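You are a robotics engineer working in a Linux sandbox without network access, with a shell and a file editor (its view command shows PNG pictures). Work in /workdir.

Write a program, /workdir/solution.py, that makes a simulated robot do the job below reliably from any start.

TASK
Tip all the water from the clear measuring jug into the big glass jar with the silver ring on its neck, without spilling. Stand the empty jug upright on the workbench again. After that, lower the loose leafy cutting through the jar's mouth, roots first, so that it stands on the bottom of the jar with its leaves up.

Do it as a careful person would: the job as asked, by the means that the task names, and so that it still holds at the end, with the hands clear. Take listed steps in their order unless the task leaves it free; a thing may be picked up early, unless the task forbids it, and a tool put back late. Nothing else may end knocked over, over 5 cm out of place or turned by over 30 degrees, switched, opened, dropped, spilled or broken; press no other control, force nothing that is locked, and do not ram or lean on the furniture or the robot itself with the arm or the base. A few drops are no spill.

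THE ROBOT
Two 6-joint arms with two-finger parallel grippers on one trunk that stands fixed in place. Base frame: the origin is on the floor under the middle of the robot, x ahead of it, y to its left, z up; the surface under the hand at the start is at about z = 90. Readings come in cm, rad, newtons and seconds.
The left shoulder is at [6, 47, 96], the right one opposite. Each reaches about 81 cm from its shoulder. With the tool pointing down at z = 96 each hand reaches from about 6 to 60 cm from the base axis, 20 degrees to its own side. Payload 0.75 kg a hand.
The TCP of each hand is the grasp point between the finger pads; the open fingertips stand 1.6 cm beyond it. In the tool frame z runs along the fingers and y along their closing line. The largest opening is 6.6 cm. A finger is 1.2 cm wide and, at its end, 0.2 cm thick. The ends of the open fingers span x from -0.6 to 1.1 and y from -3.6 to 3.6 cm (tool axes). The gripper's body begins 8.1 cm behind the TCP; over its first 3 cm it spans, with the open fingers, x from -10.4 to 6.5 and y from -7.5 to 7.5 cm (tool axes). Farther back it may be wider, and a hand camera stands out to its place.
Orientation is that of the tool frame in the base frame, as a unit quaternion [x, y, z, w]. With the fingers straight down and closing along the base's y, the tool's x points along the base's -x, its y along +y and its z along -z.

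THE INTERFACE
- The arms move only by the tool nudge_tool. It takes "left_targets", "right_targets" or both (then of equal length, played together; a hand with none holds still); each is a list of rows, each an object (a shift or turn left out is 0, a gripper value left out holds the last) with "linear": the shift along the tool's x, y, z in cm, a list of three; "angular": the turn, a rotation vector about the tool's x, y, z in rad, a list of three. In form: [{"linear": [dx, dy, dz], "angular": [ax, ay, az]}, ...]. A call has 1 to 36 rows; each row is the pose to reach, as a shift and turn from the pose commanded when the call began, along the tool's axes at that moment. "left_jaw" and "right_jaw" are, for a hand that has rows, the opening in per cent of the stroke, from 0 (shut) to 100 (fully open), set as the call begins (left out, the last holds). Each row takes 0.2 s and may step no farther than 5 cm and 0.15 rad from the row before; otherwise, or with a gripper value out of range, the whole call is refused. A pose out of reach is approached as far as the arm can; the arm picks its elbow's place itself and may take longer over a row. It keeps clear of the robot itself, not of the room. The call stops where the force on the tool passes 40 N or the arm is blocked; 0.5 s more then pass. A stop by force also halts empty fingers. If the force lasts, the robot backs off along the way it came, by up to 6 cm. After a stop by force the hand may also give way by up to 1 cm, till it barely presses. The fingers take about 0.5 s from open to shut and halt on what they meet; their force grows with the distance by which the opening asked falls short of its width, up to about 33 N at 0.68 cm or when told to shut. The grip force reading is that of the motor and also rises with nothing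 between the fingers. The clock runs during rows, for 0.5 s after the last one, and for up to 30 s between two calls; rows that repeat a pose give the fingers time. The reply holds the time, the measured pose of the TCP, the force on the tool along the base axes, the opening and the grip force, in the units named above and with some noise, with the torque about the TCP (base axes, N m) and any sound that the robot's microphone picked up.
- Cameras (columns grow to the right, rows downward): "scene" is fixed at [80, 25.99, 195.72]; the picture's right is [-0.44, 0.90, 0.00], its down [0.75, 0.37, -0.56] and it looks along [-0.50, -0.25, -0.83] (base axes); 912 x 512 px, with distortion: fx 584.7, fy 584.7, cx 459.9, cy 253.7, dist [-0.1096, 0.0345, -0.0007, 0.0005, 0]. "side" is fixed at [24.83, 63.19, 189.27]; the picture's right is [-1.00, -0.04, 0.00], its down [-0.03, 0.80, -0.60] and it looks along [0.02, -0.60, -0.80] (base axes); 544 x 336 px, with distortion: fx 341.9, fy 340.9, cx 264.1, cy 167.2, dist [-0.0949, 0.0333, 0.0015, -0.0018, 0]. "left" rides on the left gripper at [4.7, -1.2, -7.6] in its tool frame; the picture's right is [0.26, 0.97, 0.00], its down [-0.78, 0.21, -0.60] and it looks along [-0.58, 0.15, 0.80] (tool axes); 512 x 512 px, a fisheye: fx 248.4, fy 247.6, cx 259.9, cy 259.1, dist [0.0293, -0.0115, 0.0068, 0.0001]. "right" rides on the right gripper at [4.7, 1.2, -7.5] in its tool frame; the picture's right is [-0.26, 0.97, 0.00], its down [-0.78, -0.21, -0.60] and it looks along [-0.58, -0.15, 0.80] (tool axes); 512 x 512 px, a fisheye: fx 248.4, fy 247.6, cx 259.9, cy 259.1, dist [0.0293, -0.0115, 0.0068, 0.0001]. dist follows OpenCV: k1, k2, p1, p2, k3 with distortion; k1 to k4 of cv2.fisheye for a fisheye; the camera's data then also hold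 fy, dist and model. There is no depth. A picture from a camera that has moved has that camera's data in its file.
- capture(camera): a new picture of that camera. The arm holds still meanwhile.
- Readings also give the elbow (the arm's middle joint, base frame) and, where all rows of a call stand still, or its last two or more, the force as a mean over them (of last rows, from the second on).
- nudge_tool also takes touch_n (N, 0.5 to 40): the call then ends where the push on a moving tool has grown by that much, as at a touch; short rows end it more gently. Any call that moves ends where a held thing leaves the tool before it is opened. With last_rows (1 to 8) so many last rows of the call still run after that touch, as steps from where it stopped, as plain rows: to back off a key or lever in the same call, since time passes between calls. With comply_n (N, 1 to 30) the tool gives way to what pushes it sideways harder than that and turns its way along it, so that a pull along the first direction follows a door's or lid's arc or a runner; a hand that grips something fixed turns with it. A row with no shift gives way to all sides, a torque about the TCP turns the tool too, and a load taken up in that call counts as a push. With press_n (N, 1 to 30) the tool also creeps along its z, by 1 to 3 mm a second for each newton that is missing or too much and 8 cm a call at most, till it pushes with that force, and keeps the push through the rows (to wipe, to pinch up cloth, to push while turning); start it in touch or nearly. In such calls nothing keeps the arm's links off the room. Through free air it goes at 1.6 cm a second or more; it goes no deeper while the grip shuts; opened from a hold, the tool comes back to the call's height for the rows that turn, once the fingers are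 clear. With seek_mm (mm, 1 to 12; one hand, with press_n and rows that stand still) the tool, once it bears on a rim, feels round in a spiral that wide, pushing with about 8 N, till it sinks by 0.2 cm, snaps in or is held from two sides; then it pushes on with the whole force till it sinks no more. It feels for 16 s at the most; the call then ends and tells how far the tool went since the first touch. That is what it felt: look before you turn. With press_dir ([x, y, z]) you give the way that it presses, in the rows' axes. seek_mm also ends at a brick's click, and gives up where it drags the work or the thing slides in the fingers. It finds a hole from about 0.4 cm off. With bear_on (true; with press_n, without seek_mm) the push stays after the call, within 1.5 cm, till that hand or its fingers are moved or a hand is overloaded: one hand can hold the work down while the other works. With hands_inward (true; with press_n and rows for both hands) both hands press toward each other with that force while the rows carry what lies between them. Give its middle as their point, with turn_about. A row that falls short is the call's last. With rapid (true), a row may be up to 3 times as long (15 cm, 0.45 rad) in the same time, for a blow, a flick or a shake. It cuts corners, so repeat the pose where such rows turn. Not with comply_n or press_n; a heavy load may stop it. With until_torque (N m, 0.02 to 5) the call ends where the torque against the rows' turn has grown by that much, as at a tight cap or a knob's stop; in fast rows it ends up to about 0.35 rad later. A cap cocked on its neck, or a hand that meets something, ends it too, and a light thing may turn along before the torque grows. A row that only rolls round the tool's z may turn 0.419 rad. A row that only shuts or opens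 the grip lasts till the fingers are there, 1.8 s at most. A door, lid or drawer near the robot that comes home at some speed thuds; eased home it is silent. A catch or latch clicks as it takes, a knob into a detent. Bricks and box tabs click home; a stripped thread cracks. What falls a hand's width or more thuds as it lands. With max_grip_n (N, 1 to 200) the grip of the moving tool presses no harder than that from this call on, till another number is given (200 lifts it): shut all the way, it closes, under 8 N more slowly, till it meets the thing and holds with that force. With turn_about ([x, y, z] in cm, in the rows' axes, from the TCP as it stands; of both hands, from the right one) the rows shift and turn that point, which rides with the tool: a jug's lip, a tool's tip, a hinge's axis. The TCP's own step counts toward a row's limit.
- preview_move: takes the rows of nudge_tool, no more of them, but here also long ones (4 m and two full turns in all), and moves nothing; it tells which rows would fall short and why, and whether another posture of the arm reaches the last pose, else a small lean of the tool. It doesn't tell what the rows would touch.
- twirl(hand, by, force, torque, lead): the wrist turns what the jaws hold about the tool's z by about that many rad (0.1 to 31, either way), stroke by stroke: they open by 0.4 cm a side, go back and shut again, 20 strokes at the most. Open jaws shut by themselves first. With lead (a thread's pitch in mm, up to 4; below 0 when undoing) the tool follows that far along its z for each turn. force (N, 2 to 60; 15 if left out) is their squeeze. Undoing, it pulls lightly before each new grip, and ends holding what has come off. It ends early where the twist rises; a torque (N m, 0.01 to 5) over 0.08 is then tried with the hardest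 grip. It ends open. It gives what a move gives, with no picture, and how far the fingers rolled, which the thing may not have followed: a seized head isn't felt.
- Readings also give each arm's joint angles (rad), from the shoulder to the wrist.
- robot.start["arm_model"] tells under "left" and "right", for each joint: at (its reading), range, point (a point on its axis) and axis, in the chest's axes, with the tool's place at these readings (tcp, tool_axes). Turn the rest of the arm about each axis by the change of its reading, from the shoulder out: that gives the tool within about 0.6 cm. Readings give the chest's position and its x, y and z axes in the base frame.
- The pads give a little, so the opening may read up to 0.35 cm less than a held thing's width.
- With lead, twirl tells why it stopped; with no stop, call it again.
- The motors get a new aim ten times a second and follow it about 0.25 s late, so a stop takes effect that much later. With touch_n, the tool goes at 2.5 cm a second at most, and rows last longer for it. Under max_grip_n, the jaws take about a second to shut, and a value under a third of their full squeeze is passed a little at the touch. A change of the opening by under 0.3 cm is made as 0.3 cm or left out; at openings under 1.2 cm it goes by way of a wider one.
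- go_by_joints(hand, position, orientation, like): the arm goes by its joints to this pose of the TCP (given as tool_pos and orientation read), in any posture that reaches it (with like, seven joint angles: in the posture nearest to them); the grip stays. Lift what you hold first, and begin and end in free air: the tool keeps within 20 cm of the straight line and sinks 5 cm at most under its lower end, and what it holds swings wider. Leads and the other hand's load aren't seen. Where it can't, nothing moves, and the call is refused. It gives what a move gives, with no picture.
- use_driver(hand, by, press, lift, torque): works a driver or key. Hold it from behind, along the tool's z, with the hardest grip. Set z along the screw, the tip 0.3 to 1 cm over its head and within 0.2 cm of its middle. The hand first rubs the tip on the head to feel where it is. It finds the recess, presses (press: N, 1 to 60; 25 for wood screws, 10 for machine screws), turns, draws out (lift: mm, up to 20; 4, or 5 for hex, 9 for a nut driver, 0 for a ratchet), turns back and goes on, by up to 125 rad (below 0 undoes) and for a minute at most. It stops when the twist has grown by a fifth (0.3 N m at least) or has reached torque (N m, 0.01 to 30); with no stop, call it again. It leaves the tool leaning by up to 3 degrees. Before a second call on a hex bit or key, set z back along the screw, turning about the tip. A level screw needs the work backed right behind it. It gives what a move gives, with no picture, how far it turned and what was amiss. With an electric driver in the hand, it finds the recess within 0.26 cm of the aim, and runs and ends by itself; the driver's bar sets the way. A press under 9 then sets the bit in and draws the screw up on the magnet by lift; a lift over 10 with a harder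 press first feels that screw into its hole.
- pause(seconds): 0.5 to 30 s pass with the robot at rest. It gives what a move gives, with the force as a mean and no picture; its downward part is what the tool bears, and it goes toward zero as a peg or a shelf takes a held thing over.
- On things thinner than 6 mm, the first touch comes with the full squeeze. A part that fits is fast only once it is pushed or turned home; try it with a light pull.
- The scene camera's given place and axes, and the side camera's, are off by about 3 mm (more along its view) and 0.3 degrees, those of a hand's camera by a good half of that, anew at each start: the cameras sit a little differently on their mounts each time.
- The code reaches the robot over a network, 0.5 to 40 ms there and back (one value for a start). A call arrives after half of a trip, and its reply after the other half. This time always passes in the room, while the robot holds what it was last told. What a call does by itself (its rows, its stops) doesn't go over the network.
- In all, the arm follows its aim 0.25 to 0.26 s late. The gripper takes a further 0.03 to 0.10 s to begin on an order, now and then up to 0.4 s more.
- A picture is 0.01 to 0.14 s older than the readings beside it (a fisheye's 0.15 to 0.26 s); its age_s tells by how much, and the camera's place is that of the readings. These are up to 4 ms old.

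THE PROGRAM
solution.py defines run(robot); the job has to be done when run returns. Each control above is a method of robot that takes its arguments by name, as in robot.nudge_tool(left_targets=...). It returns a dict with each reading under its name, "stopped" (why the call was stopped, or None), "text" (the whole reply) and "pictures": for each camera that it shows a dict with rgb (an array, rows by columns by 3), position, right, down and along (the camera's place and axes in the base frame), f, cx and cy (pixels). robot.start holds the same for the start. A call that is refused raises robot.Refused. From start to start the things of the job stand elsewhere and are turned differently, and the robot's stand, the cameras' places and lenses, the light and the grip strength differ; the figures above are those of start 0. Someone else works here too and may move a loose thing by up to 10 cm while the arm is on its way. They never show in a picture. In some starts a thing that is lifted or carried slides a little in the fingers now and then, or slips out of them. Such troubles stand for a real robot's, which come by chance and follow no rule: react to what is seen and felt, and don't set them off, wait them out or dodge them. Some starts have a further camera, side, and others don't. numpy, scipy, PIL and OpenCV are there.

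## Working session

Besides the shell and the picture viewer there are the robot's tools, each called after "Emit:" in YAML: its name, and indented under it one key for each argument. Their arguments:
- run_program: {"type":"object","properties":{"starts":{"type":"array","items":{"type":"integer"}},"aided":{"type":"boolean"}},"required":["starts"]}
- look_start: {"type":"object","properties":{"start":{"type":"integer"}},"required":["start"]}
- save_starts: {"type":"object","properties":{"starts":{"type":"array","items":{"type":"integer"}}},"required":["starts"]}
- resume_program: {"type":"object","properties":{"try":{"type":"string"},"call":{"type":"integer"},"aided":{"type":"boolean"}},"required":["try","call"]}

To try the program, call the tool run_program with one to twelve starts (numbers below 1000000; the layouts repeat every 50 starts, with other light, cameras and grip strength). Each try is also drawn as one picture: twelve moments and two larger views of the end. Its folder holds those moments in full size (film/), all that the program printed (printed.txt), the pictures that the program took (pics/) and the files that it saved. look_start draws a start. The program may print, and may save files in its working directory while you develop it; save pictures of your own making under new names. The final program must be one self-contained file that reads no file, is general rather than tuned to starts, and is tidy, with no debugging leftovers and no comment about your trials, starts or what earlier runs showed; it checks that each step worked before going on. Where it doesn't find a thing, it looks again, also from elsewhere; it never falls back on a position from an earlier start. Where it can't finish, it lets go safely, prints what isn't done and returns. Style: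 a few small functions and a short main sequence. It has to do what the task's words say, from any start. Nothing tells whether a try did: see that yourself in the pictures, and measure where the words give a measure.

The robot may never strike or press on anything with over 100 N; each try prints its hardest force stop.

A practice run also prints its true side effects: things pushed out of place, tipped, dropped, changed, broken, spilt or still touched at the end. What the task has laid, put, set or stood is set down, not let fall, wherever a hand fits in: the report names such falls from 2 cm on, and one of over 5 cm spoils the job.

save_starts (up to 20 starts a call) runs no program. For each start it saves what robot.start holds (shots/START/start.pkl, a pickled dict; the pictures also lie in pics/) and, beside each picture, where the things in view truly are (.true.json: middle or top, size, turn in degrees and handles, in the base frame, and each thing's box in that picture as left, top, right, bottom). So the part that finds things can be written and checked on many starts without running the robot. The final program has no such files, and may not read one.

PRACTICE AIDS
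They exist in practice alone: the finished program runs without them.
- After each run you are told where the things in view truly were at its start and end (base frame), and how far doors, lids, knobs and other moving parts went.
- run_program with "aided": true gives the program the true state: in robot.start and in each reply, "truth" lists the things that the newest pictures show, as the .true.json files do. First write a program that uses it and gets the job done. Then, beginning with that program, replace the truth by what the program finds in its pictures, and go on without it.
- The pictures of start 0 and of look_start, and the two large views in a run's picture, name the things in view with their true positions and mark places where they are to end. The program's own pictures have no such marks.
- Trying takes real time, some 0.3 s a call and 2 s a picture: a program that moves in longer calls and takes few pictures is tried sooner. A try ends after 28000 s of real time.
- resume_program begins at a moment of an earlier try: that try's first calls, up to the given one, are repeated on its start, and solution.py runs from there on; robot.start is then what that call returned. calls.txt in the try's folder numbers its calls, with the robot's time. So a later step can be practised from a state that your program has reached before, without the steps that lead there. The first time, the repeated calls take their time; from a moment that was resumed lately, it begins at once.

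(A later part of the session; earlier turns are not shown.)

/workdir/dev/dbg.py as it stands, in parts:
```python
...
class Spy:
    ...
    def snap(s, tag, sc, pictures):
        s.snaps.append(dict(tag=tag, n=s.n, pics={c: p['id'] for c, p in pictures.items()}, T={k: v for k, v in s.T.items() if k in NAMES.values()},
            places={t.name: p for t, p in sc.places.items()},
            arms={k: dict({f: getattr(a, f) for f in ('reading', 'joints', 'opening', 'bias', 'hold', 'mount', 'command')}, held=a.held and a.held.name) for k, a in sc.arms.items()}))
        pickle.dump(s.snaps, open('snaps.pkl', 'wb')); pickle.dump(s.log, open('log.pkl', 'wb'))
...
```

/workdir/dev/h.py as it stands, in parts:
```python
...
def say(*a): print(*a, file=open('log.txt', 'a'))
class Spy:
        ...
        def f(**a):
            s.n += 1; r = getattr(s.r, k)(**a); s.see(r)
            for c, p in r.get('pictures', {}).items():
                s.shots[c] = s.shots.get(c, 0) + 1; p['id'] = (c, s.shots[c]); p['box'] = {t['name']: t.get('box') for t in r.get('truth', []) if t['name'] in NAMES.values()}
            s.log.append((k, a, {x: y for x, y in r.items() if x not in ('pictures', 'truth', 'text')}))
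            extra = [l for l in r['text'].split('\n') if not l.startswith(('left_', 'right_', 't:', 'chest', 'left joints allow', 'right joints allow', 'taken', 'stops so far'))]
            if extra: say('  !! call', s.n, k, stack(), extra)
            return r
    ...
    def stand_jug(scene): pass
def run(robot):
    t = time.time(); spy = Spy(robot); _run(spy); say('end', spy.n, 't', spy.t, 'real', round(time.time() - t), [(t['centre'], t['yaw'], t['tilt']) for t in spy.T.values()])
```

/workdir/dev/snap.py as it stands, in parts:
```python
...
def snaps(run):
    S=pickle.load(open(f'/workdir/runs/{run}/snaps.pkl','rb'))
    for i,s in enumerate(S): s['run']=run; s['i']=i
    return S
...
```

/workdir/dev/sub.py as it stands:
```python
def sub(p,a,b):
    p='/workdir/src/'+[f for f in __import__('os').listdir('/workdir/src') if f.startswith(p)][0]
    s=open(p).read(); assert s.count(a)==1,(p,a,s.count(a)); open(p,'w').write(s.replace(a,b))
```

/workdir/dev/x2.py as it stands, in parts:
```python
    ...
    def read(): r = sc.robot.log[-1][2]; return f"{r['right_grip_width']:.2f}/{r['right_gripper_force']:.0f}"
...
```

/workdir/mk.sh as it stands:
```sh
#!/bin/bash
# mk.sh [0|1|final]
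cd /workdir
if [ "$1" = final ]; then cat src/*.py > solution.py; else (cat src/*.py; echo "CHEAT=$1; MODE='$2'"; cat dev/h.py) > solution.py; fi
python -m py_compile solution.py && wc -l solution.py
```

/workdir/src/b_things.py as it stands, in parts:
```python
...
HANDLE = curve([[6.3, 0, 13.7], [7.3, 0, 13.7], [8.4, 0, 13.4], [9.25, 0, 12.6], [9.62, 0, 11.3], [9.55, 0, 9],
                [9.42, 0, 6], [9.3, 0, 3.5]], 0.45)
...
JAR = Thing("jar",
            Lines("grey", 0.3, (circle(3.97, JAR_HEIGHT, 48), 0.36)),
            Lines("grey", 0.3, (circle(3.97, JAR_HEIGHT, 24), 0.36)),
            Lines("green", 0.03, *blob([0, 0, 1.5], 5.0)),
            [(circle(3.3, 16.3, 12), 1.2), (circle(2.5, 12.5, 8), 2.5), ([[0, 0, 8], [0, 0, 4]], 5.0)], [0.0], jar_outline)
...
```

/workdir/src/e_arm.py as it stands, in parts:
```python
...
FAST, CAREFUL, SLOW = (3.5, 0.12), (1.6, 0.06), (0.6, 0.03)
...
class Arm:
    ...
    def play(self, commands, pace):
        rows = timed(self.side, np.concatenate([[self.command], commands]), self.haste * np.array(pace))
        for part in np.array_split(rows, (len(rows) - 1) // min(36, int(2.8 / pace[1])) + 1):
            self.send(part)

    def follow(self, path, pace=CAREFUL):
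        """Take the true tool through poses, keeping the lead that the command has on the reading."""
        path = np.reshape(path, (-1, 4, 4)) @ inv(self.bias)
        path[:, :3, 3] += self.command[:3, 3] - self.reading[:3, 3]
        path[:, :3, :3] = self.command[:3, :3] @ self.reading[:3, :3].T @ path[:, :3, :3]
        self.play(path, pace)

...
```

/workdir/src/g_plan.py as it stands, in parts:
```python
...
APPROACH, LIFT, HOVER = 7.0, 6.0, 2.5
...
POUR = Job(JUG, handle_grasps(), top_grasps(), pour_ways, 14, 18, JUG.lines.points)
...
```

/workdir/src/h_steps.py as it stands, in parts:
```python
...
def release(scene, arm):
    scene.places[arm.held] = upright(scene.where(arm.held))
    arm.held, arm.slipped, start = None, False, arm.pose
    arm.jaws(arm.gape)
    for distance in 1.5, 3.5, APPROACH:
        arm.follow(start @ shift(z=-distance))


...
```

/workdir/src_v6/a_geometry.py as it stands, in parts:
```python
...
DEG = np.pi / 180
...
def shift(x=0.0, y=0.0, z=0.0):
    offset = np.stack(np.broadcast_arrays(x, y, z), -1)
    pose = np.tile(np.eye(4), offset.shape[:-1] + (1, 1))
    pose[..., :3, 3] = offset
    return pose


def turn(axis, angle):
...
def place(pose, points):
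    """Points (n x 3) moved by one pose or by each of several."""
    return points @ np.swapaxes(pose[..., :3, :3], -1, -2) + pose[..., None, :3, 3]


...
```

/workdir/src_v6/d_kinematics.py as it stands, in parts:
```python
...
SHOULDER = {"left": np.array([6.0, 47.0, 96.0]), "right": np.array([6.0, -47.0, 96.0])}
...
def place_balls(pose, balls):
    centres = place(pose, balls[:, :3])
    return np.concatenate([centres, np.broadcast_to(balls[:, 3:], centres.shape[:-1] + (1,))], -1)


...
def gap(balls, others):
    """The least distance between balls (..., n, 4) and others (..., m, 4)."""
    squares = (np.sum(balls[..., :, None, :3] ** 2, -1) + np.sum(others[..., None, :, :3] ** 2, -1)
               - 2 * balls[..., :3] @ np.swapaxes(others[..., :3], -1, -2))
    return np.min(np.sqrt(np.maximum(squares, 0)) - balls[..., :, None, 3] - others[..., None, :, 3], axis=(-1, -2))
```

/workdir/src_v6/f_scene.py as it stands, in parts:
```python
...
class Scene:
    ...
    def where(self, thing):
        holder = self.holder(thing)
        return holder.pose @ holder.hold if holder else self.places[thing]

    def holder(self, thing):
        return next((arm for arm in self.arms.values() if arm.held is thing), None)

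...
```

```bash
cd /workdir && grep -l "left the tool" runs/*/log.txt; grep -h "left the tool" runs/*/log.txt | cut -c1-200 | head; cat > /tmp/e.py <<'EOF'
import sys; sys.path.insert(0,'/workdir/dev')
from sub import sub
sub('h','''    for distance in 1.5, 3.5, APPROACH:
        arm.follow(start @ shift(z=-distance))
''','''    for distance in 0.5, 1, 1.6, 2.4, 3.5, 5, APPROACH:
        arm.follow(start @ shift(z=-distance))
''')
sub('h','''    """Lower the held thing till it is on its spot, or pushes on it harder than friction does; let go and draw back."""
    for _ in range(12):
        height = scene.where(arm.held)[2, 3] - arm.spot[2, 3]
        if height < (-1 if arm.held.heavy else -0.05) or arm.upthrust > np.interp(height, [0.3, 1.5], [friction + 3, 25]):
            break
        arm.follow(shift(z=height - 0.4) @ arm.spot @ inv(arm.hold), SLOW)
    release(scene, arm)
''','''    """Lower the held thing till it is on its spot, or pushes on it harder than friction does; ease off and let go."""
    least, easy = np.inf, arm.command
    for _ in range(12):
        height = scene.where(arm.held)[2, 3] - arm.spot[2, 3]
        if height < least - 0.15:
            least, easy = height, arm.command
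        if height < (-1 if arm.held.heavy else -0.05) or arm.upthrust > np.interp(height, [0.3, 1.5], [friction + 3, 25]):
            break
        arm.follow(shift(z=height - 0.4) @ arm.spot @ inv(arm.hold), SLOW)
    arm.play([easy], SLOW)
    release(scene, arm)
''')
EOF
python /tmp/e.py
```

```text
runs/012_start3/log.txt
runs/015_start10/log.txt
runs/015_start14/log.txt
runs/016_start0/log.txt
runs/016_start10/log.txt
runs/016_start14/log.txt
runs/016_start7/log.txt
  !! call 81 nudge_tool stand_jug>set_down ['stopped in row 6 (left hand): the held thing left the tool; the commanded pose is now the measured one']
  !! call 99 nudge_tool pour ['heard: thud', 'stopped in row 8 (left hand): the held thing left the tool; the commanded pose is now the measured one']
  !! call 284 nudge_tool plant ['heard: thud', 'stopped in row 5 (right hand): the held thing left the tool; the commanded pose is now the measured one']
  !! call 202 nudge_tool plant>fetch ['stopped in row 6 (right hand): the held thing left the tool; the commanded pose is now the measured one']
  !! call 189 nudge_tool plant>fetch ['stopped in row 10 (right hand): the held thing left the tool; the commanded pose is now the measured one']
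  !! call 523 nudge_tool let_go ['heard: thud', 'stopped in row 11 (right hand): the held thing left the tool; the commanded pose is now the measured one']
  !! call 282 nudge_tool plant>fetch ['stopped in row 10 (right hand): the held thing left the tool; the commanded pose is now the measured one']
```

```bash
cd /workdir && grep -B12 -m1 "left the tool" runs/015_start10/log.txt | cut -c1-270; echo; grep -B6 -m1 "left the tool" runs/012_start3/log.txt | cut -c1-270; echo; for r in 016_start0 016_start10 016_start7; do grep -B3 -m1 "left the tool" runs/$r/log.txt | cut -c1-250; done
```

```text
  !! moved 30 measuring jug [49.8, 28.5, 97.3] -123.0 -> [49.8, 28.2, 97.3] -124.0 tilt 1
4 n36 t72 pour>fetch jar/s:0.96*0.8 jar/r:0.63*1.0 jug/s:0.36*0.9 jug/l:0.25*0.3 jug/r:0.47*0.8 ev 0.3 | tilt 11 true [14.33 31.34 13.91] err [1.27 0.35 4.32] was [-0.33  0.26  6.94] rot [ 2. -4. -8.] w 0.85 b [-0.6 -0.5 -1.2  5.1 -0.7  0.5]
  plan jug 0.8 ('left', array([ 9.52, -0.41,  8.12]), 51, -144)
5 n43 t83 pour>fetch jar/s:0.96*0.8 jar/l:0.96*0.2 jar/r:0.89*1.0 jug/s:0.54*0.9 jug/l:0.42*0.3 jug/r:0.27*0.9 ev 0.7 | tilt 11 true [14.21 31.49 14.02] err [1.68 0.69 1.65] was [ 1.31 -0.13  4.41] rot [-7. -3. -4.] w 0.85 b [ 0.   0.4  0.4  0.7 -0.4  0.1]
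6 n48 t92 pour>fetch jar/s:1.00*1.0 jar/r:1.00*1.0 jug/s:0.83*1.0 jug/l:0.50*0.3 jug/r:0.83*1.0 ev 2.7 | tilt 4 true [-11.92  18.2   19.49] err [0.52 0.34 0.36] was [ 0.26 -0.22  2.21] rot [-1.  0. -1.] w 0.87 b [-0.   0.3  1.2 -3.2  0.3  2.3]
7 n53 t100 pour>fetch jar/s:1.00*1.0 jar/r:1.00*1.0 jug/s:0.77*0.9 jug/l:0.53*0.3 jug/r:0.59*0.7 ev 2.0 | tilt 10 true [-9.09 -6.64 19.62] err [ 0.24 -0.57 -0.22] was [ 0.78 -0.18  0.71] rot [-0.  1. -5.] w 0.87 b [ 1.1 -0.2  1.   0.3  5.   3.5]
8 n60 t108 pour jar/s:1.00*1.0 jar/l:0.14*0.4 jar/r:1.00*1.0 jug/s:0.83*1.0 jug/l:0.66*0.3 jug/r:0.80*0.9 ev 2.6 | tilt 23 true [-5.36 -3.39 21.04] err [ 0.11 -0.07 -0.22] was [-0.   -0.5   0.02] rot [-1.  1. -0.] w 0.87 b [ 0.5  0.1  1.  -2.2  3.8  2.2]
9 n67 t116 pour jar/s:1.00*1.0 jar/l:0.22*0.4 jar/r:0.93*1.0 jug/s:0.83*0.9 jug/l:0.66*0.4 jug/r:0.66*1.0 ev 2.3 | tilt 35 true [-3.42 -2.31 21.34] err [ 0.3  -0.11 -0.15] was [ 0.38  0.37 -0.07] rot [-2. -1. -2.] w 0.87 b [ 0.7 -0.1  0.5 -0.5  2.6  3.1]
10 n74 t123 pour jar/s:1.00*1.0 jar/l:0.89*0.6 jar/r:0.89*1.0 jug/s:0.76*0.8 jug/l:0.59*0.4 jug/r:0.70*0.9 ev 1.8 | tilt 45 true [-1.71 -1.25 21.22] err [-0.11  0.33 -0.01] was [ 0.16 -0.05  0.06] rot [-0. -0.  1.] w 0.87 b [ 0.4  0.1  0.5 -3.   1.  -1.2]
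11 n81 t132 pour jar/s:1.00*1.0 jar/l:1.00*0.6 jar/r:0.76*1.0 jug/s:0.87*0.7 jug/l:0.61*0.4 jug/r:0.78*0.9 ev 1.6 | tilt 55 true [-0.62 -0.11 21.09] err [ 0.01  0.07 -0.19] was [-0.26 -0.55 -0.45] rot [-2. -0.  0.] w 0.85 b [ 0.5  0.4  0.4 -2.9  3.1 -0.7]
12 n88 t143 pour jar/s:0.97*1.0 jar/l:1.00*0.6 jar/r:0.64*1.0 jug/s:0.79*0.5 jug/l:0.66*0.3 jug/r:0.70*0.9 ev 1.2 | tilt 65 true [-0.3   0.38 21.04] err [ 0.13 -0.19  0.06] was [-0.25 -0.56 -0.73] rot [ 0. -1. -0.] w 0.83 b [ 0.4  0.1  0.2 -1.8  0.3 -2.8]
13 n95 t153 pour jar/s:0.98*1.0 jar/l:0.00*0.2 jar/r:0.67*1.0 jug/s:0.64*0.5 jug/l:0.84*0.3 jug/r:0.69*0.9 ev 1.1 | tilt 78 true [-0.76  0.21 20.44] err [0.11 0.63 0.15] was [-0.38 -0.5   0.03] rot [-2. -0.  2.] w 0.81 b [ 0.5  0.3  0.3 -2.1  0.1 -1.5]
  !! call 99 nudge_tool pour ['heard: thud', 'stopped in row 8 (left hand): the held thing left the tool; the commanded pose is now the measured one']

6 n46 t68 pour>fetch jar/s:1.00*1.0 jar/r:1.00*1.0 jug/s:0.55*0.5 jug/l:0.72*0.3 jug/r:0.30*0.9 ev 0.7 | tilt 11 true [-8.73 -2.72 19.38] err [ 0.94 -0.15  2.06] was [-0.01  0.26  1.79] rot [ 9. -0. -3.] w 0.94 b [-0.6  0.1 -0.1  0.3 -3.9  5.3]
7 n51 t73 pour jar/s:1.00*1.0 jar/r:0.96*1.0 jug/s:0.95*0.4 jug/l:0.37*0.3 jug/r:0.90*0.9 ev 1.4 | tilt 35 true [-4.09 -2.03 19.93] err [ 0.17 -0.76 -0.1 ] was [0.9  0.39 1.77] rot [-7. -1. -1.] w 0.94 b [ 1.   0.3  0.6 -1.6  3.9 -0.7]
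8 n60 t82 pour jar/s:1.00*0.4 jar/l:0.75*0.3 jar/r:0.98*1.0 jug/s:0.54*0.5 jug/l:0.83*0.3 jug/r:0.36*1.0 ev 0.7 | tilt 47 true [-3.06 -0.59 21.79] err [1.03 0.54 0.8 ] was [1.16 0.51 1.6 ] rot [-1. -3.  0.] w 0.94 b [0.3 0.2 0.  0.5 2.3 2.1]
9 n66 t90 pour jar/s:0.81*0.3 jar/l:0.00*0.1 jar/r:0.90*1.0 jug/s:0.39*0.6 jug/l:0.89*0.3 jug/r:0.75*0.9 ev 0.9 | tilt 58 true [-2.26 -0.78 18.97] err [ 0.34 -0.74 -0.03] was [1.42 0.47 1.34] rot [-9. -3.  0.] w 0.94 b [ 0.5  0.3  0.7 -1.7  6.   2.5]
10 n71 t97 pour jar/s:0.88*0.7 jar/l:0.00*0.1 jar/r:0.85*1.0 jug/s:0.74*0.7 jug/l:0.78*0.3 jug/r:0.77*0.9 ev 1.2 | tilt 73 true [-2.64 -0.74 18.77] err [ 0.19 -1.06  0.16] was [1.65 0.3  1.  ] rot [-7.  1. -1.] w 0.94 b [ 0.6  0.6  0.9 -3.3  2.1  5.3]
11 n77 t109 pour jar/s:0.98*1.0 jar/l:0.00*0.1 jar/r:0.70*1.0 jug/s:0.77*0.9 jug/l:0.48*0.3 jug/r:0.81*1.0 ev 1.3 | tilt 100 true [-2.77 -0.86 19.28] err [ 0.42 -1.06  0.18] was [1.78 0.4  0.66] rot [-6. -0. -2.] w 0.92 b [ 0.7  0.8  0.9 -2.7  1.9  6. ]
  !! call 81 nudge_tool stand_jug>set_down ['stopped in row 6 (left hand): the held thing left the tool; the commanded pose is now the measured one']

25 n187 t329 plant>fetch>grip jar/s:1.00*1.0 jar/l:1.00*0.9 jar/r:0.14*0.8 cut/s:0.97*1.0 cut/r:0.97*0.8 ev 2.8 | err [-0.43 -0.24  0.01 -0.49] jar [-0.13 -0.15] b [-0.2  0.1 -0.2 -0.3 -1.3 -1.7] [ 0.2  1.1 -0.2 -5.2  1.6  2.7]
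26 n193 t334 plant>fetch>grip jar/s:1.00*1.0 jar/l:1.00*0.9 jar/r:0.15*0.8 cut/s:0.97*1.0 cut/r:0.98*0.8 ev 2.8 | err [-0.58 -0.27  0.01 -0.55] jar [-0.19 -0.28] b [-0.3  0.1 -0.2 -0.3 -1.4 -1.5] [ 0.4  1.2 -0.1 -5.1  1.8  2.6]
27 n199 t339 plant>fetch>grip jar/s:1.00*1.0 jar/l:1.00*0.9 jar/r:0.29*0.8 cut/s:0.97*1.0 cut/r:0.95*0.8 ev 2.7 | err [-0.71 -0.28  0.01 -0.56] jar [-0.25 -0.33] b [-0.3  0.1 -0.2 -0.2 -1.4 -1.5] [ 0.4  1.2 -0.  -5.   1.2  2.3]
  !! call 202 nudge_tool plant>fetch ['stopped in row 6 (right hand): the held thing left the tool; the commanded pose is now the measured one']
24 n183 t295 plant>fetch jar/s:0.98*1.0 jar/l:1.00*1.0 cut/s:0.55*1.0 cut/l:0.89*0.5 cut/r:0.98*0.3 ev 2.1 | tilt 1 true [ -3.43 -34.13   5.74] err [0.35 0.68 0.06] was [-0.08 -0.5  -0.17] rot [-1. -1.  1.] w 0.21 b [ 0.4 -0.4 -0.2  2.2  2.9  0.8]
24 n183 t295 plant>fetch jar/s:0.98*1.0 jar/l:1.00*1.0 cut/s:0.54*1.0 cut/l:0.93*0.6 cut/r:1.00*0.3 ev 2.2 | tilt 1 true [ -3.43 -34.13   5.74] err [0.36 0.65 0.13] was [0.34 0.69 0.05] rot [-1. -1.  1.] w 0.21 b [ 0.5 -0.5 -0.1  2.6  3.2  1. ]
25 n188 t307 plant>fetch jar/s:1.00*1.0 jar/l:1.00*1.0 cut/s:0.86*1.0 cut/l:0.86*0.9 cut/r:0.90*0.3 ev 3.0 | tilt 2 true [ -1.1  -17.29   5.74] err [-0.07  0.68  0.34] was [-0.53  1.1   1.52] rot [ 0. -1. -1.] w 0.0 b [ 1.2 -0.3  0.  -0.7  4.2 -2. ]
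  !! call 189 nudge_tool plant>fetch ['stopped in row 10 (right hand): the held thing left the tool; the commanded pose is now the measured one']
38 n275 t478 plant>fetch jar/s:1.00*1.0 jar/l:0.98*1.0 jar/r:0.57*0.8 cut/s:0.99*1.0 cut/l:0.91*1.0 cut/r:0.97*0.6 ev 3.7 | tilt 1 true [ -9.81 -32.58   5.62] err [-0.09 -0.5  -0.2 ] was [-0.23 -0.46 -0.06] rot [-0. -0. -0.] w 0.18 b [ 0.8  0.6 -0.4 
  plan cutting 1.0 ('right', array([-8.6 , -3.03, 20.37]), 6, 65)
39 n281 t487 plant>fetch jar/s:1.00*1.0 jar/l:1.00*1.0 jar/r:0.42*0.8 cut/s:0.96*1.0 cut/l:0.92*1.0 cut/r:0.97*0.6 ev 3.4 | tilt 0 true [ -9.57 -32.62   5.8 ] err [-0.28 -0.68 -0.22] was [-0.25 -0.51 -0.19] rot [0. 0. 0.] w 0.18 b [ 0.8  0.5 -0.5 -2.
  !! call 282 nudge_tool plant>fetch ['stopped in row 10 (right hand): the held thing left the tool; the commanded pose is now the measured one']
```

```bash
cd /workdir && cat > dev/g4.py <<'EOF'
exec(open('/workdir/dev/snap.py').read())
# jug grasp: where the handle bar lies in the tool frame over time (estimated hold), opening
for run in sorted(f.split('/')[-2] for a in sys.argv[1:] for f in _g.glob(f'/workdir/runs/{a}*/snaps.pkl')):
    S=snaps(run); log=pickle.load(open(f'/workdir/runs/{run}/log.pkl','rb')); out=[]; first=None
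    for s,t in zip(S,S[1:]+[None]):
        for k,a in s['arms'].items():
            if a['held']=='jug':
                h=(t['arms'][k]['hold'] if t else a['hold']); pts=place(h,HANDLE); p=pts[np.argmin(abs(pts[:,0]))]; g=inv(h)
                if first is None: first=h; out.append('F%.0f'%[r for _,_,r in log[:s['n']] if k+'_gripper_force' in r][-1][k+'_gripper_force'])
                tilt=s['T']['measuring jug']['tilt']
                out.append(f"{tilt}°:z{p[2]:.1f},h{g[2,3]:.1f},d{-np.arcsin(g[2,2])/DEG:.0f},w{a['opening']:.2f}")
    print(run[4:],' '.join(out[:2]+out[-6:]))
EOF
python dev/g4.py 023 016
```

```text
start0 F33 6°:z0.2,h9.4,d33,w0.68 47°:z-0.5,h9.3,d32,w0.68 58°:z-0.9,h9.3,d34,w0.68 68°:z-0.7,h9.6,d35,w0.68 82°:z-0.9,h9.7,d36,w0.64 101°:z-0.6,h9.3,d32,w0.64 2°:z-0.5,h9.2,d30,w0.64
start10 F27 2°:z1.1,h8.6,d49,w0.94 46°:z0.6,h9.2,d36,w0.94 58°:z0.7,h9.5,d37,w0.94 69°:z0.9,h9.6,d35,w0.94 80°:z0.5,h9.4,d33,w0.94 101°:z0.1,h9.1,d34,w0.92 3°:z0.4,h9.3,d34,w0.83
start14 F26 4°:z1.3,h8.7,d48,w0.95 45°:z1.9,h8.6,d42,w0.96 56°:z1.8,h8.5,d43,w0.94 67°:z0.3,h8.7,d45,w0.94 80°:z0.4,h9.0,d45,w0.94 101°:z0.2,h8.8,d44,w0.90 3°:z0.2,h9.2,d44,w0.94
start15 F28 6°:z0.3,h9.6,d34,w0.87 47°:z1.0,h9.1,d37,w0.85 60°:z-0.1,h8.8,d35,w0.85 70°:z-0.4,h8.8,d36,w0.85 81°:z0.0,h9.2,d35,w0.84 100°:z0.1,h9.1,d36,w0.83 8°:z0.1,h9.1,d34,w0.83
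start16 F29 5°:z0.5,h9.4,d6,w0.83 46°:z0.1,h9.6,d5,w0.83 58°:z0.4,h9.5,d7,w0.83 70°:z0.2,h9.5,d5,w0.82 81°:z0.4,h9.5,d5,w0.82 101°:z0.2,h9.4,d2,w0.80 7°:z0.5,h9.4,d8,w0.80
start17 F34 5°:z0.8,h9.6,d34,w0.92 46°:z1.2,h9.7,d32,w0.92 57°:z1.0,h9.7,d32,w0.92 70°:z1.1,h9.6,d33,w0.92 88°:z1.4,h9.9,d34,w0.92 104°:z1.3,h9.7,d33,w0.92 8°:z0.9,h9.6,d37,w0.92
start18 F33 3°:z0.6,h8.6,d50,w0.93 47°:z0.8,h8.7,d47,w0.93 58°:z0.8,h8.7,d49,w0.93 71°:z0.5,h8.5,d50,w0.93 83°:z0.8,h8.3,d51,w0.93 103°:z0.9,h8.4,d49,w0.90 3°:z1.0,h8.5,d52,w0.90
start19 F33 6°:z0.1,h9.5,d31,w0.89 46°:z0.6,h9.2,d26,w0.89 58°:z0.1,h9.5,d29,w0.89 71°:z-0.0,h9.6,d27,w0.86 83°:z-0.0,h9.4,d25,w0.84 100°:z0.2,h9.6,d24,w0.84 8°:z-0.1,h9.4,d29,w0.84
start20 F31 9°:z0.5,h9.7,d16,w0.89 44°:z0.2,h10.4,d17,w0.89 57°:z0.2,h10.0,d18,w0.89 71°:z0.0,h10.2,d20,w0.89 83°:z0.3,h10.1,d19,w0.89 102°:z0.4,h10.2,d20,w0.81 3°:z-0.0,h10.3,d18,w0.81
start21 F30 6°:z0.2,h9.5,d15,w0.83 46°:z-1.3,h10.3,d18,w0.62 58°:z-1.0,h10.0,d17,w0.62 68°:z-0.8,h9.8,d16,w0.62 83°:z-0.8,h9.8,d16,w0.62 103°:z-0.9,h10.2,d16,w0.61 4°:z-1.1,h10.1,d14,w0.55
start22 F21 8°:z0.6,h9.8,d7,w0.89 46°:z0.2,h10.3,d11,w0.88 57°:z0.3,h10.2,d11,w0.88 69°:z0.1,h10.2,d12,w0.86 80°:z-0.0,h9.8,d13,w0.62 101°:z0.1,h10.0,d11,w0.61 3°:z-0.1,h10.1,d13,w0.53
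start7 F30 6°:z-0.2,h9.6,d4,w0.62 46°:z-0.5,h10.2,d4,w0.58 58°:z-0.8,h10.2,d5,w0.58 68°:z-1.0,h10.3,d5,w0.58 80°:z-0.5,h10.2,d6,w0.58 101°:z-0.4,h10.2,d5,w0.58 4°:z-0.3,h10.2,d6,w0.58
start23 F24 5°:z1.0,h9.2,d41,w0.90 46°:z0.2,h9.2,d32,w0.84 59°:z0.1,h9.2,d32,w0.84 69°:z0.1,h9.2,d30,w0.81 79°:z-0.1,h9.4,d30,w0.66 102°:z0.5,h9.7,d29,w0.63 4°:z0.4,h10.3,d25,w0.63
start24 F26 8°:z0.4,h9.1,d21,w0.86 47°:z-0.2,h9.1,d22,w0.86 59°:z-0.1,h9.0,d23,w0.86 71°:z-0.1,h9.0,d24,w0.86 81°:z-0.1,h8.8,d21,w0.83 101°:z-0.4,h8.8,d21,w0.83 1°:z0.1,h9.5,d21,w0.83
start25 F23 3°:z-0.0,h10.3,d9,w0.88 45°:z0.4,h9.3,d11,w0.88 57°:z0.5,h9.2,d10,w0.88 70°:z0.6,h9.5,d7,w0.88 82°:z0.6,h9.0,d9,w0.88 102°:z0.9,h9.1,d9,w0.88 2°:z0.2,h9.6,d10,w0.88
start27 F33 17°:z0.1,h9.4,d27,w0.87 46°:z0.4,h9.7,d21,w0.87 57°:z0.1,h9.8,d21,w0.87 70°:z0.0,h9.9,d21,w0.87 83°:z-0.1,h9.8,d23,w0.84 101°:z-0.4,h9.7,d21,w0.84 1°:z-0.7,h9.7,d22,w0.60
start28 F34 5°:z0.5,h9.3,d35,w0.90 47°:z0.9,h9.6,d38,w0.93 58°:z0.6,h9.5,d38,w0.90 70°:z0.8,h9.6,d36,w0.90 82°:z0.6,h9.3,d36,w0.87 102°:z0.2,h9.3,d37,w0.87 2°:z-0.1,h9.3,d38,w0.87
start53 F29 4°:z0.0,h9.6,d31,w0.82 46°:z0.1,h10.0,d29,w0.82 58°:z0.0,h9.9,d31,w0.82 70°:z-0.0,h10.3,d26,w0.82 83°:z0.2,h10.0,d26,w0.80 102°:z-0.0,h9.9,d28,w0.80 6°:z0.1,h9.5,d30,w0.80
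start62 F27 6°:z-0.2,h9.7,d7,w0.83 46°:z-0.3,h9.4,d11,w0.83 57°:z0.1,h9.6,d9,w0.83 70°:z0.4,h9.5,d10,w0.83 80°:z0.1,h9.4,d9,w0.82 100°:z-0.2,h9.5,d8,w0.61 4°:z-0.6,h9.4,d10,w0.50
start71 F22 10°:z0.5,h9.8,d20,w0.90 42°:z-0.1,h10.0,d23,w0.88 55°:z-0.0,h9.9,d22,w0.88 70°:z0.4,h10.2,d21,w0.88 82°:z0.2,h9.9,d23,w0.86 101°:z0.3,h9.9,d24,w0.85 6°:z-0.4,h9.9,d19,w0.62
```

```bash
cd /workdir && python - <<'EOF'
s=open('dev/h.py').read()
s=s.replace("def run(robot):\n    t = time.time()","""if 'moved' in MODE:
    _fetch, _post, DONE = fetch, post_lookout, set()
    def fake(scene, th, key, away=None):
        if key in DONE: return
        DONE.add(key); rng = np.random.default_rng(int(scene.places[JAR][0, 3] * 10) + len(DONE))
        for _ in range(200):
            a = rng.uniform(0, 6.28); p = shift(*(rng.uniform(4, 10) * np.array([np.cos(a), np.sin(a)]))) @ scene.places[th] @ turn('z', 0 if th is JAR else rng.uniform(-.5, .5))
            if 28 < p[0, 3] < 52 and all(gap(place_balls(p, th.balls), place_balls(scene.where(t), t.balls)) > 2 for t in scene.places if t is not th):
                if away is None or norm((scene.places[th] - away)[:2, 3]) > norm((p - away)[:2, 3]) - 2: break
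        say('  !! FAKE', th.name, (scene.places[th] - p)[:2, 3]); scene.places[th] = p
    def fetch(scene, job):
        fake(scene, job.thing, job.thing.name, shift(*SHOULDER['left' if job is POUR else 'right'])); return _fetch(scene, job)
    def post_lookout(scene, job, plan):
        _post(scene, job, plan)
    _job_plan = job_plan
    def job_plan(scene, job, start=None):
        if scene.holder(job.thing): fake(scene, JAR, job.thing.name + 'jar')
        return _job_plan(scene, job, start)
def run(robot):
    t = time.time()""")
open('dev/h.py','w').write(s)
EOF
./mk.sh 0 moved
```

```text
1287 solution.py
```

Emit:
run_program:
  starts: [51,55,58,64]
  aided: true

```text
start 51: the program ran to its end; ended at 634 s after 354 calls; force stops 0; side effects: none; picture: runs/024_start51/film.png
truly, at the start (base frame, cm): measuring jug middle [47.0, 29.2, 97.2], turned -170.0 degrees; big mason jar middle [48.1, -4.6, 98.7], turned 85.0 degrees; workbench top top [68.5, -28.0, 90.0], turned -90.0 degrees; pothos cutting middle [43.4, -24.0, 103.9], turned -78.0 degrees; mason jar top [48.1, -4.6, 90.4], turned 85.0 degrees; bottle opener middle [45.5, 50.4, 90.6], turned -146.0 degrees; case clip middle [57.8, 52.1, 91.3], turned to -0.0 degrees (shut 0.0, open 90.0); 4 mm heat-shrink tube middle [60.8, 47.6, 90.7], turned -90.0 degrees; 4 mm heat-shrink tube middle [60.8, 50.5, 90.7], turned -90.0 degrees; 4 mm heat-shrink tube middle [60.7, 50.9, 90.7], turned -90.0 degrees; 4 mm heat-shrink tube middle [61.0, 48.1, 90.7], turned -90.0 degrees; 4 mm heat-shrink tube middle [60.9, 50.1, 90.7], turned -89.0 degrees; 4 mm heat-shrink tube middle [61.1, 48.5, 90.7], turned -90.0 degrees; 4 mm heat-shrink tube middle [61.0, 48.9, 90.7],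 turned -90.0 degrees; 4 mm heat-shrink tube middle [61.0, 49.7, 90.7], turned -90.0 degrees; 4 mm heat-shrink tube middle [61.1, 49.3, 90.7], turned -90.0 degrees
truly, at the end (base frame, cm): measuring jug middle [45.4, 10.7, 97.2], turned 163.0 degrees; big mason jar middle [48.1, -4.6, 98.7], turned 85.0 degrees; workbench top top [68.5, -28.0, 90.0], turned -90.0 degrees; pothos cutting middle [46.2, 0.4, 104.3], turned -95.0 degrees; mason jar top [48.1, -4.6, 90.4], turned 85.0 degrees; bottle opener middle [45.5, 50.4, 90.6], turned -146.0 degrees
truly, parts that move: case clip turns from 0 (shut) to 90 (open) degrees: -0 at the start, -0 to -0 on the way, -0 at the end; second drone motor turns from 0 (shut) to 360 (open) degrees: -0 at the start, -0 to -0 on the way, -0 at the end; key ring turns from -5 (shut) to 150 (open) degrees: -0.5 at the start, -0.5 to -0.5 on the way, -0.5 at the end; kitchen scale tare button slides from 0 (shut) to 2 (open) mm: -0 at the start, -0 to -0 on the way, -0 at the end; second drone motor turns from 0 (shut) to 360 (open) degrees: -0 at the start, -0 to -0 on the way, -0 at the end; second drone motor turns from 0 (shut) to 360 (open) degrees: -0 at the start, -0 to -0 on the way, -0 at the end; second drone motor turns from 0 (shut) to 360 (open) degrees: -0 at the start, -0 to -0 on the way, -0 at the end; second drone motor turns from 0 (shut) to 360 (open) degrees: -0 at the start, -0 to -0 on the way, -0 at the end
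pour: the jug is not where it was
plant: the cutting is not where it was

start 55: the program ran to its end; ended at 640 s after 315 calls; force stops 0; side effects: none; picture: runs/024_start55/film.png
truly, at the start (base frame, cm): measuring jug middle [37.0, 26.3, 97.2], turned 170.0 degrees; big mason jar middle [31.6, 1.7, 98.7], turned 30.0 degrees; workbench top top [58.5, -23.0, 90.0], turned -90.0 degrees; pothos cutting middle [29.4, -25.8, 103.9], turned 139.0 degrees; mason jar top [31.6, 1.7, 90.4], turned 30.0 degrees; bottle opener middle [35.5, 55.4, 90.6], turned -146.0 degrees; key ring middle [38.7, 57.5, 90.3], turned to -0.5 degrees (shut -5.0, open 150.0); case clip middle [47.8, 57.1, 91.3], turned to -0.0 degrees (shut 0.0, open 90.0); pliers middle [51.4, -49.1, 90.8], turned -90.0 degrees; second drone motor middle [51.7, -31.2, 91.9], turned to -0.0 degrees (shut 0.0, open 360.0); 9 mm heat-shrink tube middle [56.2, 52.9, 90.6], turned -90.0 degrees; 9 mm heat-shrink tube middle [56.1, 53.9, 90.6], turned -90.0 degrees; 9 mm heat-shrink tube middle [56.1, 54.9, 90.6], turned -90.0 degrees; 9 mm heat-shrink tube middle [56.2, 55.9, 90.6], turned -90.0 degrees; 9 mm heat-shrink tube middle [56.2, 56.9, 90.6], turned -90.0 degrees; 9 mm heat-shrink tube middle [56.2, 57.9, 90.6], turned -90.0 degrees
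truly, at the end (base frame, cm): measuring jug middle [37.3, 28.0, 97.2], turned 172.0 degrees; big mason jar middle [31.6, 1.7, 98.7], turned 30.0 degrees; workbench top top [58.5, -23.0, 90.0], turned -90.0 degrees; pothos cutting middle [32.9, 6.7, 104.3], turned -128.0 degrees; mason jar top [31.6, 1.7, 90.4], turned 30.0 degrees; bottle opener middle [35.5, 55.4, 90.6], turned -146.0 degrees; jar ring middle [31.6, 1.7, 106.6], turned 30.0 degrees; second drone motor middle [51.7, -31.2, 91.9], turned to -0.0 degrees (shut 0.0, open 360.0); pliers middle [51.4, -49.1, 90.8], turned -90.0 degrees
truly, parts that move: key ring turns from -5 (shut) to 150 (open) degrees: -0.5 at the start, -0.5 to -0.5 on the way, -0.5 at the end; case clip turns from 0 (shut) to 90 (open) degrees: -0 at the start, -0 to -0 on the way, -0 at the end; second drone motor turns from 0 (shut) to 360 (open) degrees: -0 at the start, -0 to -0 on the way, -0 at the end; kitchen scale tare button slides from 0 (shut) to 2 (open) mm: -0 at the start, -0 to -0 on the way, -0 at the end; second drone motor turns from 0 (shut) to 360 (open) degrees: -0 at the start, -0 to -0 on the way, -0 at the end; second drone motor turns from 0 (shut) to 360 (open) degrees: -0 at the start, -0 to -0 on the way, -0 at the end
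pour: the jug is not where it was
pour: the jug is not where it was
plant: the cutting is not where it was

start 58: the program ran to its end; ended at 684 s after 378 calls; force stops 0; side effects: none; picture: runs/024_start58/film.png
truly, at the start (base frame, cm): measuring jug middle [32.1, 33.5, 97.2], turned -158.0 degrees; big mason jar middle [28.5, -8.6, 98.7], turned -115.0 degrees; workbench top top [58.5, -18.0, 90.0], turned -90.0 degrees; pothos cutting middle [33.1, -26.1, 103.9], turned 77.0 degrees; mason jar top [28.5, -8.6, 90.4], turned -115.0 degrees; bottle opener middle [35.5, 60.4, 90.6], turned -146.0 degrees; key ring middle [38.7, 62.5, 90.3], turned to -0.5 degrees (shut -5.0, open 150.0); pliers middle [51.4, -44.1, 90.8], turned -90.0 degrees; case clip middle [47.8, 62.1, 91.3], turned to -0.0 degrees (shut 0.0, open 90.0); kitchen scale tare button middle [53.9, 31.5, 91.9], slid to -0.0 (shut 0.0, open 0.2); sponge middle [58.0, -53.5, 91.6]; 9 mm heat-shrink tube middle [56.2, 57.9, 90.6], turned -90.0 degrees; 9 mm heat-shrink tube middle [56.1, 58.9, 90.6], turned -90.0 degrees; second drone motor middle [51.7, -26.2, 91.9], turned to -0.0 degrees (shut 0.0, open 360.0); 9 mm heat-shrink tube middle [56.1, 59.9, 90.6], turned -90.0 degrees; 9 mm heat-shrink tube middle [56.2, 60.9, 90.6], turned -90.0 degrees
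truly, at the end (base frame, cm): measuring jug middle [33.3, 34.1, 97.2], turned -148.0 degrees; big mason jar middle [28.5, -8.6, 98.7], turned -115.0 degrees; workbench top top [58.5, -18.0, 90.0], turned -90.0 degrees; pothos cutting middle [31.8, -12.0, 104.3], turned 112.0 degrees; mason jar top [28.5, -8.6, 90.4], turned -115.0 degrees; jar ring middle [28.5, -8.6, 106.6], turned -115.0 degrees; bottle opener middle [35.5, 60.4, 90.6], turned -146.0 degrees; pliers middle [51.4, -44.1, 90.8], turned -90.0 degrees
truly, parts that move: key ring turns from -5 (shut) to 150 (open) degrees: -0.5 at the start, -0.5 to -0.5 on the way, -0.5 at the end; case clip turns from 0 (shut) to 90 (open) degrees: -0 at the start, -0 to -0 on the way, -0 at the end; kitchen scale tare button slides from 0 (shut) to 2 (open) mm: -0 at the start, -0 to -0 on the way, -0 at the end; second drone motor turns from 0 (shut) to 360 (open) degrees: -0 at the start, -0 to -0 on the way, -0 at the end; second drone motor turns from 0 (shut) to 360 (open) degrees: -0 at the start, -0 to -0 on the way, -0 at the end; second drone motor turns from 0 (shut) to 360 (open) degrees: -0 at the start, -0 to -0 on the way, -0 at the end; second drone motor turns from 0 (shut) to 360 (open) degrees: -0 at the start, -0 to -0 on the way, -0 at the end; second drone motor turns from 0 (shut) to 360 (open) degrees: -0 at the start, -0 to -0 on the way, -0 at the end
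pour: the jug is not where it was
pour: the jug has slid in the fingers
plant: the cutting is not where it was

start 64: the program ran to its end; ended at 542 s after 324 calls; force stops 0; side effects: none; picture: runs/024_start64/film.png
truly, at the start (base frame, cm): measuring jug middle [31.0, 36.7, 97.2], turned 75.0 degrees; big mason jar middle [33.1, 6.1, 98.7], turned -49.0 degrees; workbench top top [58.5, -18.0, 90.0], turned -90.0 degrees; pothos cutting middle [35.5, -23.6, 103.9], turned 15.0 degrees; mason jar top [33.1, 6.1, 90.4], turned -49.0 degrees; bottle opener middle [35.5, 60.4, 90.6], turned -146.0 degrees; pliers middle [51.4, -44.1, 90.8], turned -90.0 degrees; case clip middle [47.8, 62.1, 91.3], turned to -0.0 degrees (shut 0.0, open 90.0); kitchen scale tare button middle [53.9, 31.5, 91.9], slid to -0.0 (shut 0.0, open 0.2); sponge middle [58.0, -53.5, 91.6]; 9 mm heat-shrink tube middle [56.2, 57.9, 90.6], turned -90.0 degrees; second drone motor middle [51.7, -26.2, 91.9], turned to -0.0 degrees (shut 0.0, open 360.0); 9 mm heat-shrink tube middle [56.1, 58.9, 90.6], turned -90.0 degrees; 9 mm heat-shrink tube middle [56.1, 59.9, 90.6], turned -90.0 degrees; 9 mm heat-shrink tube middle [56.2, 60.9, 90.6], turned -90.0 degrees; 9 mm heat-shrink tube middle [56.2, 61.9, 90.6], turned -90.0 degrees
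truly, at the end (base frame, cm): measuring jug middle [31.3, 36.8, 97.2], turned 78.0 degrees; big mason jar middle [33.1, 6.1, 98.7], turned -49.0 degrees; workbench top top [58.5, -18.0, 90.0], turned -90.0 degrees; pothos cutting middle [36.8, 2.6, 104.3], turned 116.0 degrees; mason jar top [33.1, 6.1, 90.4], turned -49.0 degrees; jar ring middle [33.1, 6.1, 106.6], turned -49.0 degrees; bottle opener middle [35.5, 60.4, 90.6], turned -146.0 degrees; pliers middle [51.4, -44.1, 90.8], turned -90.0 degrees
truly, parts that move: case clip turns from 0 (shut) to 90 (open) degrees: -0 at the start, -0 to -0 on the way, -0 at the end; kitchen scale tare button slides from 0 (shut) to 2 (open) mm: -0 at the start, -0 to -0 on the way, -0 at the end; second drone motor turns from 0 (shut) to 360 (open) degrees: -0 at the start, -0 to -0 on the way, -0 at the end; key ring turns from -5 (shut) to 150 (open) degrees: -0.5 at the start, -0.5 to -0.5 on the way, -0.5 at the end; second drone motor turns from 0 (shut) to 360 (open) degrees: -0 at the start, -0 to -0 on the way, -0 at the end; second drone motor turns from 0 (shut) to 360 (open) degrees: -0 at the start, -0 to -0 on the way, -0 at the end; second drone motor turns from 0 (shut) to 360 (open) degrees: -0 at the start, -0 to -0 on the way, -0 at the end; second drone motor turns from 0 (shut) to 360 (open) degrees: -0 at the start, -0 to -0 on the way, -0 at the end
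pour: the jug is not where it was
plant: the cutting is not where it was
```

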